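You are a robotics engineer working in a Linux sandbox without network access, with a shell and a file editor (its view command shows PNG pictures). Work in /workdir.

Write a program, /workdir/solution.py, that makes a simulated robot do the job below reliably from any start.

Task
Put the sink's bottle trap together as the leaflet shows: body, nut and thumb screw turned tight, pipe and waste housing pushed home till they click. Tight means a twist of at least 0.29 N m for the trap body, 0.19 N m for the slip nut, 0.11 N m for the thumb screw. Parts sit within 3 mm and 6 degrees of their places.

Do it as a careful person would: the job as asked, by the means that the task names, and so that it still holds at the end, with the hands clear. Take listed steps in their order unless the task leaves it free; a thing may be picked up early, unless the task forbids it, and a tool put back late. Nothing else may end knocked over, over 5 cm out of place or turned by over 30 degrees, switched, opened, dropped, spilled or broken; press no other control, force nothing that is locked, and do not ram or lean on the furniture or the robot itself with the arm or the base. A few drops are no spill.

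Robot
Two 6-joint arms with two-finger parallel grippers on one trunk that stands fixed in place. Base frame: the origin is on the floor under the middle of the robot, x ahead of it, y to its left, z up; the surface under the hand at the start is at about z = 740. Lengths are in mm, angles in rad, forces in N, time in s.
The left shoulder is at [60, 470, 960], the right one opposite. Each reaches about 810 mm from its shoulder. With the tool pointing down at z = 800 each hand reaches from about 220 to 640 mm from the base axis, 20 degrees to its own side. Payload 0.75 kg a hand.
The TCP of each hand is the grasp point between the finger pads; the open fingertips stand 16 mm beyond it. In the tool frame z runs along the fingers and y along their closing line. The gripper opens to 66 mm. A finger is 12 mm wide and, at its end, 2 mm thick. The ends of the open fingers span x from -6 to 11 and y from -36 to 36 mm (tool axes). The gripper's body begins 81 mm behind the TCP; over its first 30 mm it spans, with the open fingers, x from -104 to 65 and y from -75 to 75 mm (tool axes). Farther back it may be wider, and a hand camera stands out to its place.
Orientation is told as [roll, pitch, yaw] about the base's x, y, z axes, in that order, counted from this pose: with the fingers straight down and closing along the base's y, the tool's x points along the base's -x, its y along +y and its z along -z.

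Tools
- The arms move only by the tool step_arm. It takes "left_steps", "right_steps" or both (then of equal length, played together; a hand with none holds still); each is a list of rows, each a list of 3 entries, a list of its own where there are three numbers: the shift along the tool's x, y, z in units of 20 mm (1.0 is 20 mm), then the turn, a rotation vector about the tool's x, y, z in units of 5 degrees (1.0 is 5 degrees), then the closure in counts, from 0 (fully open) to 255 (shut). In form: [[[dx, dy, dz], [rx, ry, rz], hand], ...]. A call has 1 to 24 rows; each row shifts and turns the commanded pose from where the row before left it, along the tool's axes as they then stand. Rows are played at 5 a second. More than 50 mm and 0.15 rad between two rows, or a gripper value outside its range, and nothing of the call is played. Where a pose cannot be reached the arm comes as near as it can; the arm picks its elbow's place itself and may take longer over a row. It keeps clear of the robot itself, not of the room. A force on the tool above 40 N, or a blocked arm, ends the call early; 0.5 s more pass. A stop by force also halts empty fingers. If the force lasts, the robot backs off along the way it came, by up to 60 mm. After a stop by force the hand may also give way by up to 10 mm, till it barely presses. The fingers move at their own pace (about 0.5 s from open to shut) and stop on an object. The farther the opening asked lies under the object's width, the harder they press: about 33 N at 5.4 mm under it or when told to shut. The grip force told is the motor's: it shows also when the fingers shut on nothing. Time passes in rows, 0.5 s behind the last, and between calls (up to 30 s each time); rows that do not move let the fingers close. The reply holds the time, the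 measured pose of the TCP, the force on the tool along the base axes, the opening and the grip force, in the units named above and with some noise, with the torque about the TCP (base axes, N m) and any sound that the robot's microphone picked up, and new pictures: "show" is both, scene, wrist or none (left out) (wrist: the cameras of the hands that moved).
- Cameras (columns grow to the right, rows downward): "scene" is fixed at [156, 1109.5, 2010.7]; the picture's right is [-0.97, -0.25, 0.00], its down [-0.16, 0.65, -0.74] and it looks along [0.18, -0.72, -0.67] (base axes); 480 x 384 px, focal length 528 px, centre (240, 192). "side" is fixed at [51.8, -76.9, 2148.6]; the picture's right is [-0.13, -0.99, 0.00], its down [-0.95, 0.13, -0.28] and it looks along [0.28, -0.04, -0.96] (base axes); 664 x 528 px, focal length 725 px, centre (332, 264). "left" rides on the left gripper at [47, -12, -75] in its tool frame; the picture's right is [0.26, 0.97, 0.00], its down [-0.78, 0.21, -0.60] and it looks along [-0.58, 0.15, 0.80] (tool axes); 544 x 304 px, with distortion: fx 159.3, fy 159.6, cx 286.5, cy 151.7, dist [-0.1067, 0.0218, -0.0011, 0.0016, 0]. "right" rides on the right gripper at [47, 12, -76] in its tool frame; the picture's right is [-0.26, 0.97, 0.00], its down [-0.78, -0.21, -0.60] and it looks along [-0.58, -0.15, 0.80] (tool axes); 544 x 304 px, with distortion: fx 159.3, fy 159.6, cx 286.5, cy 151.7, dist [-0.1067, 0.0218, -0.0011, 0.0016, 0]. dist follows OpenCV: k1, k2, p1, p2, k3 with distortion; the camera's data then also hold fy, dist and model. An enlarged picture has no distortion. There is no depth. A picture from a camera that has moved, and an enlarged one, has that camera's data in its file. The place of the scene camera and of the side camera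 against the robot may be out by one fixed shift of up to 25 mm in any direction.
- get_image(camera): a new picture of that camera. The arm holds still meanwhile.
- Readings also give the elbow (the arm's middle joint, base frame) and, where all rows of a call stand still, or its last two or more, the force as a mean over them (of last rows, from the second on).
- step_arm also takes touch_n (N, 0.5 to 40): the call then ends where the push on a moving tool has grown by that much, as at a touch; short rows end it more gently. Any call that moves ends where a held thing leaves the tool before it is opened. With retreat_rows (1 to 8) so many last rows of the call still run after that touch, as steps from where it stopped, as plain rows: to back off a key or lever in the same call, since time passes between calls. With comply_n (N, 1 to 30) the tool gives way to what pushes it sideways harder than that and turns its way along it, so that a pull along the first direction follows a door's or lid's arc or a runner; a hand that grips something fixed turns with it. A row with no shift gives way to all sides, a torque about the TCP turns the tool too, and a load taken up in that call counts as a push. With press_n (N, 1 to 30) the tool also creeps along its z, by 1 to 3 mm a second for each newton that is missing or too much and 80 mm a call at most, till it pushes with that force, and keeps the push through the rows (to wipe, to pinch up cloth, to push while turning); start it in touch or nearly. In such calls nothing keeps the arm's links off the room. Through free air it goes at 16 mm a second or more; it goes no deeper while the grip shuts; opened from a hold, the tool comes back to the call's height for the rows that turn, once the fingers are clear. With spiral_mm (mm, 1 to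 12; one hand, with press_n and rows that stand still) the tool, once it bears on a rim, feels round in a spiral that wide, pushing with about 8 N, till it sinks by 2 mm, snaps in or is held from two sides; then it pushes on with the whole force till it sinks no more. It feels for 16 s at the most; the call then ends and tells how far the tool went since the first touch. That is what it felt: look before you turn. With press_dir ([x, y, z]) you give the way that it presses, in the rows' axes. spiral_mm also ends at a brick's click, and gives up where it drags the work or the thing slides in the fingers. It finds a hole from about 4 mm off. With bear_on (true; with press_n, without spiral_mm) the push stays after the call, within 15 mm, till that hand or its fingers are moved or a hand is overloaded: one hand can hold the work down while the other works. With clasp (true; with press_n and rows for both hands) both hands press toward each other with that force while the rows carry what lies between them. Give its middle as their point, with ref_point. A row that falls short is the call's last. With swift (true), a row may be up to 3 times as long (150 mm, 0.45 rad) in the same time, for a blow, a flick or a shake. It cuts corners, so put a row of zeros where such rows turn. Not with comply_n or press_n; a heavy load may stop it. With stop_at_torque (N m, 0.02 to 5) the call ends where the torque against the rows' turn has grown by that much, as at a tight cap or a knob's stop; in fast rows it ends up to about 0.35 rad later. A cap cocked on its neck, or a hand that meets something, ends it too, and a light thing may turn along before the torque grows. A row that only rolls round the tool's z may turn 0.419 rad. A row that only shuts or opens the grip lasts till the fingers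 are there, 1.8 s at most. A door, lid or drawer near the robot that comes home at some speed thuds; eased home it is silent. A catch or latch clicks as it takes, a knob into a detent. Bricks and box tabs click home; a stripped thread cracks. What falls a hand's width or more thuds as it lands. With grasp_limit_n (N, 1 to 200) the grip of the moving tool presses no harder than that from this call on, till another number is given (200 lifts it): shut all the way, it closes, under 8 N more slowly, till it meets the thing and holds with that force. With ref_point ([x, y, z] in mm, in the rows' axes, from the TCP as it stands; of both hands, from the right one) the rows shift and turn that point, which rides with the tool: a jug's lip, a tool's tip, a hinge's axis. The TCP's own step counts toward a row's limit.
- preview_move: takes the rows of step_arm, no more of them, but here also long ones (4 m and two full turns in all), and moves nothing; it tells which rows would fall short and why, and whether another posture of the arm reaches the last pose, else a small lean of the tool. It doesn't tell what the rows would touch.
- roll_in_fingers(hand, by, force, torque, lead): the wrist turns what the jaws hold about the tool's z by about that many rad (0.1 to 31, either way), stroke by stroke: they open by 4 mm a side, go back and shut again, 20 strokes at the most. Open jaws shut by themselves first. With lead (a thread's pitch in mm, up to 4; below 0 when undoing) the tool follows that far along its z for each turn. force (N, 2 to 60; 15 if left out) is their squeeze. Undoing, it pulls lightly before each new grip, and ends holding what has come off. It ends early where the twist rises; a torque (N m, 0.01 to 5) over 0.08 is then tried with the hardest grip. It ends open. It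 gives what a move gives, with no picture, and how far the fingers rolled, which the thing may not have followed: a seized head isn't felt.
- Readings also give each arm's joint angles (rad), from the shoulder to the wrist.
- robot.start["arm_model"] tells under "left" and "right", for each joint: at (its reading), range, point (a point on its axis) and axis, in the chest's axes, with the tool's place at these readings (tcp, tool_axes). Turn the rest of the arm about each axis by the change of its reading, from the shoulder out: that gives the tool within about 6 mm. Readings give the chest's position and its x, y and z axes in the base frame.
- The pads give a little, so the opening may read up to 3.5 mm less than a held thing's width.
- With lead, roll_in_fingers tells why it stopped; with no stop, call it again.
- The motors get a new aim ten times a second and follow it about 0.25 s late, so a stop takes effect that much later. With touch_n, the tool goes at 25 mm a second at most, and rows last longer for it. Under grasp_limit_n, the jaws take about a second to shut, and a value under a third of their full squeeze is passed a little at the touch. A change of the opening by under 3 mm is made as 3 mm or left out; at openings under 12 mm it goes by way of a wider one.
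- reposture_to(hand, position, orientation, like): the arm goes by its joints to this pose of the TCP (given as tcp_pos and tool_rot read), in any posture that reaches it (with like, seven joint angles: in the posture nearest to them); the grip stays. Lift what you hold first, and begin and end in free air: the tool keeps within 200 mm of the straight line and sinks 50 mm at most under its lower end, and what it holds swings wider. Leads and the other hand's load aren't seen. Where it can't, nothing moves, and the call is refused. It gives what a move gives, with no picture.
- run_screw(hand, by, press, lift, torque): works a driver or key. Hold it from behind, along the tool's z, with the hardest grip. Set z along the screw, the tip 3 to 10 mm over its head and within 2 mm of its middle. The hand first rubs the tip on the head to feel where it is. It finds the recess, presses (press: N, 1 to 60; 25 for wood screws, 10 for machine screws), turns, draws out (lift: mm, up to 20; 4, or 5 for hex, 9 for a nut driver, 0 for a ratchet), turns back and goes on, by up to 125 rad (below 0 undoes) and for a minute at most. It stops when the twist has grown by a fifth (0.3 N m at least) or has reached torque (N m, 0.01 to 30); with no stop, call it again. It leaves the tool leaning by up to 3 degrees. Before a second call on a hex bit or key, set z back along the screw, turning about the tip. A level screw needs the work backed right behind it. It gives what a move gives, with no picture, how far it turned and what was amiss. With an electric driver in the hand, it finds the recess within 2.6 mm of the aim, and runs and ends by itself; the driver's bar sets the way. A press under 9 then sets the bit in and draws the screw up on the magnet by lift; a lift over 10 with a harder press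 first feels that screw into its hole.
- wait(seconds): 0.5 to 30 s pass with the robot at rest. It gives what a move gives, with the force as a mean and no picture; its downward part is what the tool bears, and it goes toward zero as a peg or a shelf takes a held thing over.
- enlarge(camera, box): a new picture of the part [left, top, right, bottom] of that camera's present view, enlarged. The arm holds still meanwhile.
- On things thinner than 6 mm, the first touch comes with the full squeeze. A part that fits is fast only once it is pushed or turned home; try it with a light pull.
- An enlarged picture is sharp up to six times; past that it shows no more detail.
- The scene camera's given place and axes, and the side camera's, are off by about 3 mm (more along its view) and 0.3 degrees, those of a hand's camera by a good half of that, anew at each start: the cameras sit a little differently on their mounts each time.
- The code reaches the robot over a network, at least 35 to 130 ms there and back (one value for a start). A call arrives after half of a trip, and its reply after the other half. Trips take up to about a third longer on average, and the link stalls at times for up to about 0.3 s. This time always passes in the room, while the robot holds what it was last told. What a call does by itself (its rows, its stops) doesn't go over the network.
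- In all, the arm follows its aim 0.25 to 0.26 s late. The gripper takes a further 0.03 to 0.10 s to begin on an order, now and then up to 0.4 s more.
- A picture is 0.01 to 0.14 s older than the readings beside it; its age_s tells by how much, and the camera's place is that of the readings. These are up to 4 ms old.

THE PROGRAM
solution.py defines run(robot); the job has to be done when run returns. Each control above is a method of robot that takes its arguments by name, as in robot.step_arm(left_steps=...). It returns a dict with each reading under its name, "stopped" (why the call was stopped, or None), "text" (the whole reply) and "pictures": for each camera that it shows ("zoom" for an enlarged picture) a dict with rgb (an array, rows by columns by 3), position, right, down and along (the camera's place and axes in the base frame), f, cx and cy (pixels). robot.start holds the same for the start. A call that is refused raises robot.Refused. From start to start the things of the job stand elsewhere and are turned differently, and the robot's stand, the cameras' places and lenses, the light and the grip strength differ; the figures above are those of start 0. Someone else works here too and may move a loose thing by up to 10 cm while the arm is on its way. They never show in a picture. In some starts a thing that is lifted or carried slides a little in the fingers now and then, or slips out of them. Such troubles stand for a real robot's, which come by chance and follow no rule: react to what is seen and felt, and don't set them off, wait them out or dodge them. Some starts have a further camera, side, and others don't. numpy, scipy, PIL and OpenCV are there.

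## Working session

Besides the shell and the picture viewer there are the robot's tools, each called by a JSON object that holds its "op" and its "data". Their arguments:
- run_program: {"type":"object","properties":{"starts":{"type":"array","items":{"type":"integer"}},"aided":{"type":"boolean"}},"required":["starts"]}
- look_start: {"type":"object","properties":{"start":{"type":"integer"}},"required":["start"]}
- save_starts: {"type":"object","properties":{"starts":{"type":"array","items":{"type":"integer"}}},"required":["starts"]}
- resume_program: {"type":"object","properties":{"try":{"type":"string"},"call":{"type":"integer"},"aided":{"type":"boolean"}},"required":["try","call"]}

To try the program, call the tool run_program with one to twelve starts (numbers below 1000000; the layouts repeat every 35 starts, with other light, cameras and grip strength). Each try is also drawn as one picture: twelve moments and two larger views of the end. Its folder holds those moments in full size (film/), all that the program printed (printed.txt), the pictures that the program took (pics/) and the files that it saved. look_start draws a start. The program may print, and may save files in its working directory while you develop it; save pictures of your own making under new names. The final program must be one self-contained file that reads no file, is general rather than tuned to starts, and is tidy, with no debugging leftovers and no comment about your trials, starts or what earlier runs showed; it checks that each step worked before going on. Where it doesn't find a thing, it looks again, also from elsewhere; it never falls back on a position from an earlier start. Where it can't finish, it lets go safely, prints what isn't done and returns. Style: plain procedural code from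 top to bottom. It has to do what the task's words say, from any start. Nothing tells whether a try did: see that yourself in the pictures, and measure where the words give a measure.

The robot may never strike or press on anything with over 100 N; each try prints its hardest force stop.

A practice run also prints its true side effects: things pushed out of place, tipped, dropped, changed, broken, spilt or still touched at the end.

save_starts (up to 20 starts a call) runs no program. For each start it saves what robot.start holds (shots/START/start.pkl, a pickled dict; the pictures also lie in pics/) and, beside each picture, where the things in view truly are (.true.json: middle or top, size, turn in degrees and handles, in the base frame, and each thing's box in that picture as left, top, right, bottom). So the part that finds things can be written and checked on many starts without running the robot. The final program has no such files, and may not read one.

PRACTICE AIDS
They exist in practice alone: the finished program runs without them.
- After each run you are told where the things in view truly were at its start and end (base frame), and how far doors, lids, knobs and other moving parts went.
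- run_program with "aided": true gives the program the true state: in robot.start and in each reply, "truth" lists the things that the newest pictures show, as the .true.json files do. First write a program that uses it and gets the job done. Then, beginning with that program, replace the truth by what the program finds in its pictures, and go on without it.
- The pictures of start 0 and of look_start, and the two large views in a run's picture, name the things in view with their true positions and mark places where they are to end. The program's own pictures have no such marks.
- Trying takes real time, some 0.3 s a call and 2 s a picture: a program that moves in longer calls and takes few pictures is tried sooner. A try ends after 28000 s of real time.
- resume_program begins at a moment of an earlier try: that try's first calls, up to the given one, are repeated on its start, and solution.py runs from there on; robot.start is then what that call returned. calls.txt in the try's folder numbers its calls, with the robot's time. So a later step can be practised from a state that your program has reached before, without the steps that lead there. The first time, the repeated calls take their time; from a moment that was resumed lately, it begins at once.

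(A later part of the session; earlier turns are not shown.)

```bash
cd /workdir && wc -l src/*.py dev/*.py
```

```text
   196 src/1_geometry.py
   227 src/2_parts.py
   198 src/3a_vision.py
   140 src/3b_finding.py
   202 src/4_motion.py
   217 src/5_looking.py
   391 src/6_handling.py
   339 src/7_steps.py
   226 src/8_run.py
    42 dev/base0.py
   158 dev/dbg.py
    67 dev/dry.py
    30 dev/e1.py
    10 dev/e2.py
    14 dev/e3.py
    30 dev/e4.py
    22 dev/e5.py
    22 dev/e6.py
    20 dev/e7.py
     8 dev/e8.py
    15 dev/ed.py
     1 dev/full.py
   102 dev/kin.py
    24 dev/off.py
   116 dev/vis.py
    16 dev/x.py
  2833 total
```

```bash
cd /workdir && cat src/7_steps.py
```

```text
# ---------------------------------------------------------------- putting the trap together

# The height of each part's foot over the bowl's when it is home, in the leaflet's order.
SEATS = {"seal": 30, "body": 33.3, "washer": 109.2, "nut": 99.3, "pipe": 73.3, "housing": 144.3, "gasket": 181.6,
         "strainer": 176, "screw": 164}
# A part whose foot has come lower than this has found its way in.
MOUTHS = {"body": 44.5, "nut": 112, "pipe": 114, "housing": 154, "strainer": 182, "screw": 172}
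# The thread's pitch, the twist that makes it tight, the heights at which the helper may hold the stack against
# that twist, and how far the stack may be lifted for it.
THREADS = {"body": Record(lead=3, torque=.29, holds=[13.5], lifts=range(50, 121, 10)),
           "nut": Record(lead=3, torque=.19, holds=[54, 60, 66, 72], lifts=[0]),
           "screw": Record(lead=1, torque=.11, holds=[149], lifts=[0])}
# The height of the shoulder by which a part is pushed home, and the part's width above that.
SHOULDERS = {"pipe": (71, 32), "housing": (36, 42.4)}
AXIAL = [0.0]
SLANTED = np.radians([0, 15, -15, 30, -30, 45, -45, 55, -55, 65, -65])
ANY_WAY = np.radians(range(-165, 181, 15))
WRIST_END = 2.85
SIDE_PAD = FINGERTIPS - 9 * Z


def upright(name):
    pose = pose_of(state.things[name])
    return frame(swing(pose[:3, 2], Z) @ pose[:3, :3], pose[:3, 3])


def stack_pose():
    """The upright pose of the bowl with all that is on it so far."""
    return upright("bowl")


def stand_on_board(spread):
    """Starts a new belief that the stack stands level on the board, about where it was last believed."""
    pose = stack_pose()
    state.things["bowl"] = new_thing("bowl", shift((BOARD_TOP - pose[2, 3]) * Z) @ pose, [spread, spread, .7, .008, .008, .1])


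def spot_cost(hand, name, spot):
    """How ill a spot suits for this hand to leave a part there for the worker."""
    near_stack = max(0, 135 - norm((spot - state.site)[:2]))
    awkward = max(0, reach(WORKER, spot) - 490, 330 - reach(WORKER, spot), reach(hand, spot) - 570)
    return (awkward / 70) ** 2 + near_stack / 50 + norm(spot - middle_of(state.things[name])) / 1000


def taking_cost(name, pose, pitches):
    """How hard it would be for the worker to take the part if it lay at this pose."""
    thing, state.things[name] = state.things[name], new_thing(name, pose, NUDGED)
    cost = cheapest(usable_grips(WORKER, name, pitches)).cost
    state.things[name] = thing
    return cost


def plan_relay(name, lying_cost):
    """The cheapest way for either hand to leave a part, upright if it can, where the worker takes it easily."""
    plans = []
    for hand, rest in itertools.product(HANDS, [rest for rest in RESTS[name] if not rest or 80 < rest < 95]):
        spots = free_spots(name, lambda spot: spot_cost(hand, name, spot) + (lying_cost if rest else 0))
        pitches = SLANTED if rest else AXIAL
        plans.append(plan_move(hand, name, ANY_WAY, spots, np.radians(rest), lambda pose: taking_cost(name, pose, pitches)))
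    return cheapest(plans)


def on_top_of(name, base="bowl"):
    foot = foot_on(name, base)
    return norm(foot[:2]) < 10 and foot[2] < state.shapes[base].height + 6


def prepare(name, pitches, goals, lean=0.0, then=lambda pose: 0):
    """Moves or turns a part till the worker can set it on one of these goals, and gives the plan for that."""
    for moves in range(7):
        if name in ("seal", "gasket") and on_peg(name):
            grip = cheapest(grip for hand in HANDS for grip in usable_grips(hand, name, SLANTED))
            if grip.cost == np.inf:
                break
            unseat(grip.hand, name, grip)
            continue
        plan = plan_move(WORKER, name, pitches, goals, lean, then)
        if plan.cost < np.inf and strain(WORKER, pose_of(state.things[name]) @ plan.grip.pose) < .75 + .2 * moves:
            return plan
        relay = plan_relay(name, 0 if name == "pipe" else 3.5 + 6 * moves)
        if relay.cost < np.inf:
            move_part(name, relay)
        elif plan.cost < np.inf:
            return plan
        else:
            break
    raise Trouble(f"the {name} cannot be taken")


def fetch(name, base="bowl"):
    """Has the worker take a part so that it can stand it on another. The screw is stood in the block for that."""
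    if name == "screw" and base == "bowl" and pose_of(state.things[name])[2, 2] < .97:
        fetch(name, "block")
        bring_over(name, "block")
        insert(name, 2, 13, "block")
        let_go(WORKER)
        back_off(WORKER)
    pitches = SLANTED if name == "pipe" or base == "block" else AXIAL
    top = apply(upright(base), Z * (state.shapes[base].height + (10 if name in RINGS else -2)))
    pick(WORKER, name, prepare(name, pitches, [(top, 0)]).grip)


def sight_both(name, base):
    """Looks at the held part and the one under it. Gives the place of the first one's foot on the second."""
    view = picture_with(WORKER, [name, base])
    for thing, spread in ((name, held_spread(WORKER)), (base, NUDGED)):
        if not sight(view, thing, spread):
            check(WORKER, thing, spread)
    return foot_on(name, base)


def foot_on(name, base):
    return (inv(pose_of(state.things[base])) @ pose_of(state.things[name]))[:3, 3]


def bring_over(name, base="bowl", wrist=0.0):
    """Holds the part over a standing one, on its axis, with the wrist's roll near this value."""
    held = own_pose(state.things[name])
    options = []
    for yaw in np.arange(24) * PI / 12:
        place = frame(rot(Z * yaw), Z * (state.shapes[base].height - 8))
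        tool = shift(upright(base)[:3, 3]) @ place @ inv(held)
        cost = room_for(WORKER, tool, state.grip[WORKER].opening, base)
        if cost < np.inf:
            options.append((cost + (.3 if wrist else .05) * abs(joints_for(WORKER, tool)[5] - wrist), place))
    if not options:
        raise Trouble(f"the {name} cannot be brought to its place")
    place = min(options, key=lambda option: option[0])[1]
    come_over(WORKER, shift(upright(base)[:3, 3]) @ place @ inv(held))
    sight_both(name, base)
    straighten(WORKER, shift(upright(base)[:3, 3]) @ place @ inv(own_pose(state.things[name])))


def lower(name, height, base="bowl", bear=4):
    """Steers the held part's foot down a standing one's axis toward this height."""
    steer(WORKER, own_pose(state.things[name])[:3, 3], apply(pose_of(state.things[base]), Z * height), bear=bear,
          narrow=max(12, state.shapes[base].height + 6 - height))


def insert(name, height, inside, base="bowl"):
    """Lowers the held part toward a height. While it stands higher than `inside` or askew, it feels for the hole."""
    lower(name, height, base)
    for feel in [0 * X] * 2 + [1.4 * heading(turn * PI / 2) for turn in range(4)]:
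        foot = foot_on(name, base)
        if foot[2] > inside - 3 or norm(foot[:2]) > 1.3:
            foot = sight_both(name, base)
        if foot[2] < inside - 3 or foot[2] < inside and norm(foot[:2]) < 1.3:
            return
        tip, target = own_pose(state.things[name])[:3, 3], apply(pose_of(state.things[base]), feel + foot[2] * Z)
        bear_down(WORKER, 4 - push_on(WORKER))
        creep(WORKER, tip, target, 1.5, Z)
        steer(WORKER, tip, apply(tool_pose(WORKER), tip) - (foot_on(name, base)[2] - height) * Z, bear=4, narrow=50)
    back_off(WORKER)
    raise Trouble(f"the {name} does not go in")


def seat_of(name):
    """Looks at a part left on the stack, from above and from the side: its pose in the bowl's frame."""
    stand_on_board(2)
    seat = stack_pose() @ shift(Z * SEATS[name])
    state.things[name] = new_thing(name, shift(seat[:3, 3] - upright(name)[:3, 3]) @ upright(name), SETTLED)
    for wish in ((0, .35, 0), (.9, .9, 1.5)):
        face(WORKER, middle_of(state.things[name]) - .25 * SEATS[name] * Z, wish, 150 + .4 * SEATS[name])
        view = picture_with(WORKER, [name, "bowl"], 3)
        sight(view, "bowl", None if wish[0] else NUDGED)
        guesses = askew(stack_pose() @ shift(Z * (SEATS[name] + 4)), .18, 1) if name in RINGS and not wish[0] else []
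        if not sight(view, name, SETTLED, guesses):
            raise Lost(name)
    return inv(stack_pose()) @ pose_of(state.things[name])


def reach_over(name, point, yaw, opening):
    """Brings the empty fingertips, closing across this yaw, to a point told from the foot of the stack."""
    tools = [frame(pointing(turn), stack_pose()[:3, 3] + point) @ shift(-FINGERTIPS) for turn in (yaw, yaw + PI)]
    state.opening[WORKER] = opening
    come_over(WORKER, min(tools, key=lambda tool: room_for(WORKER, tool, opening, name, "bowl")))
    check(WORKER, "bowl", NUDGED)
    steer(WORKER, FINGERTIPS, stack_pose()[:3, 3] + point)


def coax(name, seat):
    """Draws a part that rides on the rim of its recess toward its low side, with the back of a finger."""
    lean = pose_of(state.things[name])[:3, 2]
    yaw = np.arctan2(lean[1], lean[0])
    reach_over(name, 4 * heading(yaw) + seat[2, 3] * Z, yaw + PI / 2, 13)
    set_fingers(WORKER, 24)
    set_fingers(WORKER, 13)
    back_off(WORKER)
    state.opening[WORKER] = OPEN
    pause(WORKER)


def press_down(name, seat, opening, force):
    """Presses a part home with both fingertips: on its high side, unless that is still up at the rim."""
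    lean = pose_of(state.things[name])[:3, 2]
    yaw = np.arctan2(lean[1], lean[0]) + (0 if angle(lean, Z) > .15 else PI / 2)
    reach_over(name, Z * (seat[2, 3] + state.shapes[name].height + 1), yaw, opening)
    press(WORKER, force)
    set_fingers(WORKER, OPEN)
    back_off(WORKER)


def centre(name, seat):
    """Shuts the fingers lightly round a part and the equally wide rim under it, along the line on which it is off."""
    offset = stack_pose()[:3, :3] @ seat[:3, 3]
    reach_over(name, Z * (SEATS[name] - 5), np.arctan2(offset[1], offset[0]) + PI / 2, OPEN)
    set_fingers(WORKER, 50, 3)
    set_fingers(WORKER, OPEN)
    back_off(WORKER)


def add_to_stack(name):
    """From now on the part counts as a piece of the bowl. The inner edges of those under it are in the dark."""
    seat = frame((inv(stack_pose()) @ upright(name))[:3, :3], Z * SEATS[name])
    pieces = [(profile.copy(), pose) for profile, pose in state.shapes["bowl"].pieces]
    for profile, pose in pieces:
        if name not in RINGS and pose[2, 2] > .5:
            profile[profile[:, 1].argmax() + 1:, 2] = 0
    pieces += [(profile, seat @ pose) for profile, pose in state.things.pop(name).shape.pieces]
    state.shapes["bowl"] = make_shape(pieces)
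    stand_on_board(1)


def sweep_gap(joints, centre):
    """The room between the helper at these joints and the worker's open hand rolling about an upright axis."""
    balls, radii = arm_balls(HELPER, joints, OPEN)
    hand = np.vstack([np.pad(np.vstack(finger_points(OPEN)), ((0, 0), (0, 1))), GRIPPER_BALLS])
    out, up = norm((balls - centre)[:, :2], axis=1), (balls - centre)[:, 2]
    gaps = np.hypot(out[:, None] - norm(hand[:, :2], axis=1), up[:, None] + hand[:, 2])
    return (gaps - radii[:, None] - hand[:, 3]).min()


def side_grip(name, pose, spare=()):
    """The helper's easiest level grip round the stack at this pose, clear of the worker as it screws a part on."""
    stack, options = new_thing("bowl", pose, NUDGED), []
    spare = ["arm", "bowl", name, *spare]
    _, hold, _, bite, _ = HOLDS[name][0]
    work = apply(pose, Z * (SEATS[name] + hold - bite + FINGERTIPS[2]))
    for lift in THREADS[name].lifts:
        for height, turn, tilt in itertools.product(THREADS[name].holds, np.radians(range(-60, 31, 10)), (1.3, 1.4, 1.5, 1.57)):
            point = apply(pose, Z * height)
            tool = frame(pointing(bearing(HELPER, point) + turn, tilt), point) @ shift(-SIDE_PAD)
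            way_in = [tool @ shift(-back * Z) for back in (0, 15, 30, 55, 80)]
            path = [joints_for(HELPER, shift(lift * Z) @ step) for step in way_in]
            if all(joints is not None and joints[2] > .6 for joints in path):
                gap = min(distance_to(stack, apply(step, np.vstack(finger_points(OPEN)))).min() for step in way_in)
                room = min([clearance(HELPER, joints, OPEN, spare, True) for joints in path]
                           + [sweep_gap(path[0], work + lift * Z) + 3])
                if gap > 4 and room > 6:
                    options.append(Record(tool=shift(lift * Z) @ tool, height=height, lift=lift, opening=OPEN,
                                          cost=.3 * abs(path[0][3]) + 5 / room + 3 / gap + height / 200))
        if options:
            break
    return cheapest(options)


def steady(name):
    """The helper takes hold of the stack, so that it cannot turn with this part. The worker may lift it for that."""
    grip = side_grip(name, stack_pose())
    if grip.cost == np.inf:
        raise Trouble("the other hand cannot get at the trap")
    if grip.lift:
        attach("bowl", WORKER, SLID)
        back_off(WORKER, grip.lift + 2)
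    way, state.opening[HELPER] = grip.tool[:3, 2], OPEN
    travel(HELPER, joints_for(HELPER, shift(25 * Z - 100 * way) @ grip.tool))
    state.grip[HELPER] = grip
    slide(HELPER, 25 * way - 20 * Z)
    for short in (50, 0):
        check(HELPER, "bowl", SLID if grip.lift else NUDGED)
        creep(HELPER, SIDE_PAD, apply(pose_of(state.things["bowl"]), Z * grip.height) - short * way, 8)
    set_fingers(HELPER, 20, 3)
    set_fingers(HELPER, 20)
    attach("bowl", None, [2, 2, 2, .02, .02, .05])


def stand_back():
    if state.grip[HELPER]:
        way = tool_pose(HELPER)[:3, 2]
        set_fingers(HELPER, OPEN)
        state.grip[HELPER] = None
        slide(HELPER, -70 * way)
        slide(HELPER, 25 * Z - 30 * way)


def regrip(name, wrist):
    """Opens the worker's fingers round a part on its thread, rolls the wrist to this angle and grips again."""
    grip = state.grip[WORKER]
    let_go(WORKER)
    roll(WORKER, wrist, .4)
    state.drag = abs(twist_on(WORKER))
    check(WORKER, name, SETTLED)
    target = apply(pose_of(state.things[name]) @ grip.pose, grip.pad)
    if target[2] > apply(tool_pose(WORKER), grip.pad)[2] + 2:
        take_weight(WORKER)
        creep(WORKER, grip.pad, target)
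    else:
        steer(WORKER, grip.pad, target)
    set_fingers(WORKER, grip.width - 7, 3)
    set_fingers(WORKER, grip.width - 12)
    state.grip[WORKER] = grip
    attach(name, WORKER, SLID)


def twist_on(hand):
    return state.reply[hand + "_moment"][2]


def stroke(lead, torque):
    """Turns the held part as far as the wrist goes. Tells whether it came tight."""
    if roll(WORKER, WRIST_END - .2, .07, lead, stop_at_torque=.1):
        return False
    for end in state.joints[WORKER][5] + .03 * np.arange(1, 10):
        roll(WORKER, min(end, 3), .07)
        if twist_on(WORKER) > torque + state.drag + .08:
            return True
    return False


def stand_stack():
    """The worker lowers the stack till it stands on the board."""
    foot = pose_of(state.things["bowl"])[:3, 3]
    steer(WORKER, own_pose(state.things["bowl"])[:3, 3], np.r_[foot[:2], BOARD_TOP - 3], bear=3)


def take_back(name):
    """Takes the stack from the helper and stands it on the board, its outlet out of the helper's way."""
    home = stack_pose()
    home[2, 3] = BOARD_TOP
    later = side_grip("nut", home, [name, "washer"])
    way, outlet = (later if later.cost < np.inf else state.grip[HELPER]).tool[:3, 2], pose_of(state.things[name])[:3, 0]
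    turn = np.arctan2(np.cross(way, outlet)[2], way @ outlet)
    regrip(name, -turn / 2)
    attach("bowl", WORKER, SLID)
    stand_back()
    roll(WORKER, turn / 2, .14)
    stand_stack()
```

```bash
cd /workdir && cat src/8_run.py
```

```text
# ---------------------------------------------------------------- the steps

LATE_PARTS = ("pipe", "housing", "gasket", "strainer", "screw")


def crowding(name, spot):
    """How much a stack on this spot would be in the way of the hand that takes a part."""
    room = norm((middle_of(state.things[name]) - spot)[:2])
    return (max(0, (135 if name in LATE_PARTS else 115) - room) / 28) ** 2


def site_cost(spot):
    """How ill a spot suits for building the trap: it must be in reach of both arms and clear of the other parts."""
    awkward = max(0, reach(WORKER, spot) - 440, reach(HELPER, spot) - 715, 330 - spot[0])
    return (awkward / 30) ** 2 + 3 * crowding("block", spot) + sum(min(crowding(name, spot), 1.5) for name in SEATS)


def clear_site():
    """Moves the parts away that lie too near to where the trap will stand."""
    for name in SEATS:
        if crowding(name, state.site) > 1.5:
            rest = np.radians(RESTS[name][0])
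            spots = free_spots(name, lambda spot: spot_cost(WORKER, name, spot) + 3 * (norm(spot - state.site) < 125))
            move_part(name, prepare(name, ANY_WAY, spots, rest, lambda pose: taking_cost(name, pose, SLANTED if rest else AXIAL)))


def place_bowl(name):
    """Stands the bowl where both arms can work on it."""
    pose = pose_of(state.things[name])
    spots = [(spot, cost + .5) for spot, cost in free_spots(name, site_cost, SEATS)[:8]]
    if angle(pose[:3, 2], Z) < .05 and abs(pose[2, 3] - BOARD_TOP) < 4:
        spots.append((pose[:3, 3], site_cost(pose[:3, 3])))
    state.site = min(spots, key=lambda spot: spot[1] + min(9, side_grip("nut", shift(spot[0]), SEATS).cost))[0]
    clear_site()
    if norm(state.site - pose[:3, 3]) > 1:
        move_part(name, prepare(name, SLANTED, [(state.site, 0)]))


def is_home(name, seat, slack=1.0):
    return angle(seat[:3, 2], Z) < .04 * slack and norm(seat[:2, 3]) < 1.4 * slack and seat[2, 3] < SEATS[name] + 1.4 * slack


def put_on(name):
    """Lets a part go as far down on the stack as the fingers can take it."""
    fetch(name)
    bring_over(name)
    if name in MOUTHS:
        insert(name, max(SEATS[name], MOUTHS[name] - 19), MOUTHS[name])
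    else:
        overhang = FINGERTIPS[2] - own_pose(state.things[name])[2, 3]
        lower(name, SEATS[name] - 3 if name == "washer" else state.shapes["bowl"].height + 1.5 + max(0, overhang), bear=2.5)
    let_go(WORKER)
    back_off(WORKER)


def lay_in(name):
    """Puts a ring or the strainer in its place and sees that it lies flat."""
    if not on_top_of(name):
        put_on(name)
    for slack in (1, 1, 1.3, 1.6, 2):
        seat = seat_of(name)
        if is_home(name, seat, slack):
            return
        if name == "washer":
            coax(name, seat)
        elif name == "seal":
            press_down(name, seat, 51.5, 22)
        elif name == "gasket" and angle(seat[:3, 2], Z) > .06:
            press_down(name, seat, 48, 12)
        else:
            centre(name, seat)
    raise Trouble(f"the {name} does not lie in its place")


def push_home(name):
    """Puts the pipe or the housing on and pushes it down till it clicks."""
    if not on_top_of(name):
        put_on(name)
    height, width = SHOULDERS[name]
    for force in (34, 37, 37):
        seat = seat_of(name)
        if "snap" in state.heard and is_home(name, seat, 2):
            return
        reach_over(name, Z * (seat[2, 3] + height + 1), bearing(WORKER, stack_pose()[:3, 3]), width + 12)
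        set_fingers(WORKER, width - 7, 3)
        press(WORKER, force)
        set_fingers(WORKER, OPEN)
        back_off(WORKER)
    raise Trouble(f"the {name} does not click home")


def screw_on(name):
    """Starts a part on its thread and turns it, stroke by stroke, till it is tight."""
    thread = THREADS[name]
    if on_top_of(name):
        found = usable_grips(WORKER, name, AXIAL, "bowl")
        if not found:
            raise Trouble(f"the {name} cannot be taken")
        take(WORKER, name, found[0])
        regrip(name, -WRIST_END)
    else:
        fetch(name)
        bring_over(name, wrist=-2.6)
    if 0 in thread.lifts:
        steady(name)
        sight_both(name, "bowl")
    insert(name, SEATS[name], MOUTHS[name])
    bear_down(WORKER, 10 - push_on(WORKER))
    roll(WORKER, WRIST_END, .14, thread.lead, stop_at_torque=.25)
    bear_down(WORKER, -push_on(WORKER))
    if not state.grip[HELPER]:
        steady(name)
    for _ in range(12):
        regrip(name, -WRIST_END)
        if stroke(thread.lead, thread.torque):
            break
    else:
        raise Trouble(f"the {name} does not come tight")
    if state.grip[HELPER].lift:
        take_back(name)
    let_go(WORKER)
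    back_off(WORKER)
    stand_back()
    if not is_home(name, seat_of(name), 2):
        raise Trouble(f"the {name} is tight before it is home")


STEPS = {"bowl": place_bowl, "seal": lay_in, "body": screw_on, "washer": lay_in, "nut": screw_on, "pipe": push_home,
         "housing": push_home, "gasket": lay_in, "strainer": lay_in, "screw": screw_on}


# ---------------------------------------------------------------- when a step goes wrong

def lay_down(hand):
    """Lowers what the fingers hold, however they hold it, onto a free spot till it touches, and lets go."""
    thing = held_by(hand)
    drop = max(FINGERTIPS[2], apply(own_pose(thing), thing.shape.hull)[:, 2].max())
    for spot, _ in free_spots(thing.name, lambda spot: abs(reach(hand, spot) - 430) / 100):
        tool = frame(pointing(bearing(hand, spot)), spot + drop * Z)
        if room_for(hand, tool, OPEN, thing.name) < np.inf:
            come_over(hand, tool)
            steer(hand, FINGERTIPS, spot + 2 * Z, bear=3)
            break
    let_go(hand)
    back_off(hand)
    pose = pose_of(state.things[thing.name])
    state.things[thing.name] = new_thing(thing.name, shift(Z * (BOARD_TOP - apply(pose, thing.shape.hull)[:, 2].min())) @ pose, SETTLED)


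def clear_stack():
    """Takes both hands off the stack. The helper keeps it only if it holds it up."""
    held = [thing.name for thing in state.things.values() if thing.hand == WORKER]
    helper = None if held_by(HELPER) else state.grip[HELPER]
    bears = helper and helper.lift and state.opening[HELPER] < OPEN
    if len(held) > 1 and not bears:
        stand_back()
        stand_stack()
    if "bowl" in state.things and any(on_top_of(name) for name in held if name != "bowl"):
        let_go(WORKER)
    if clearance(WORKER, state.joints[WORKER], spare=["arm"]) < 10:
        back_off(WORKER)
    if helper and not bears:
        stand_back()


def recover(trouble, keep):
    """Brings the hands into free air and finds out where things are. A held part is laid down unless it is to be kept."""
    lost = [trouble.name] if isinstance(trouble, Lost) else []
    clear_stack()
    for hand in HANDS:
        thing = held_by(hand)
        if thing and state.width[hand] < state.opening[hand] + .7:
            let_go(hand)
            lost.append(thing.name)
        elif thing and (thing.name in lost or not keep):
            lay_down(hand)
            lost.append(thing.name)
    for name in dict.fromkeys(lost):
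        guesses = []
        if name in SEATS and norm(foot_on(name, "bowl")[:2]) < 25:
            seat = shift(apply(pose_of(state.things["bowl"]), Z * (SEATS[name] + 3)) - upright(name)[:3, 3]) @ upright(name)
            state.things[name], guesses = new_thing(name, seat, SETTLED), askew(seat, .2, 2)
        find_again(name, guesses)
    search([name for name in STEPS if name == "bowl" or name not in state.done])


def carry_out(name):
    """Does one step of the leaflet, with several tries."""
    state.heard, trouble = "", None
    for attempt in range(7):
        try:
            if trouble:
                recover(trouble, attempt % 2)
            STEPS[name](name)
            break
        except Trouble as caught:
            trouble = caught
            print(f"At the {name}: {trouble}.")
    else:
        raise trouble
    if name in SEATS:
        add_to_stack(name)
    state.done.append(name)


def leave():
    """Lets go of everything safely and takes the hands away."""
    for hand in HANDS[::-1]:
        try:
            clear_stack()
            if held_by(hand):
                lay_down(hand)
            park(hand)
        except Trouble as trouble:
            print(f"While leaving: {trouble}.")


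def run(robot):
    start_up(robot)
    try:
        survey()
        for name in STEPS:
            carry_out(name)
    except (Trouble, robot.Refused) as trouble:
        print(f"Gave up, as {trouble}. Not fitted:", ", ".join(name for name in SEATS if name not in state.done))
    leave()
```

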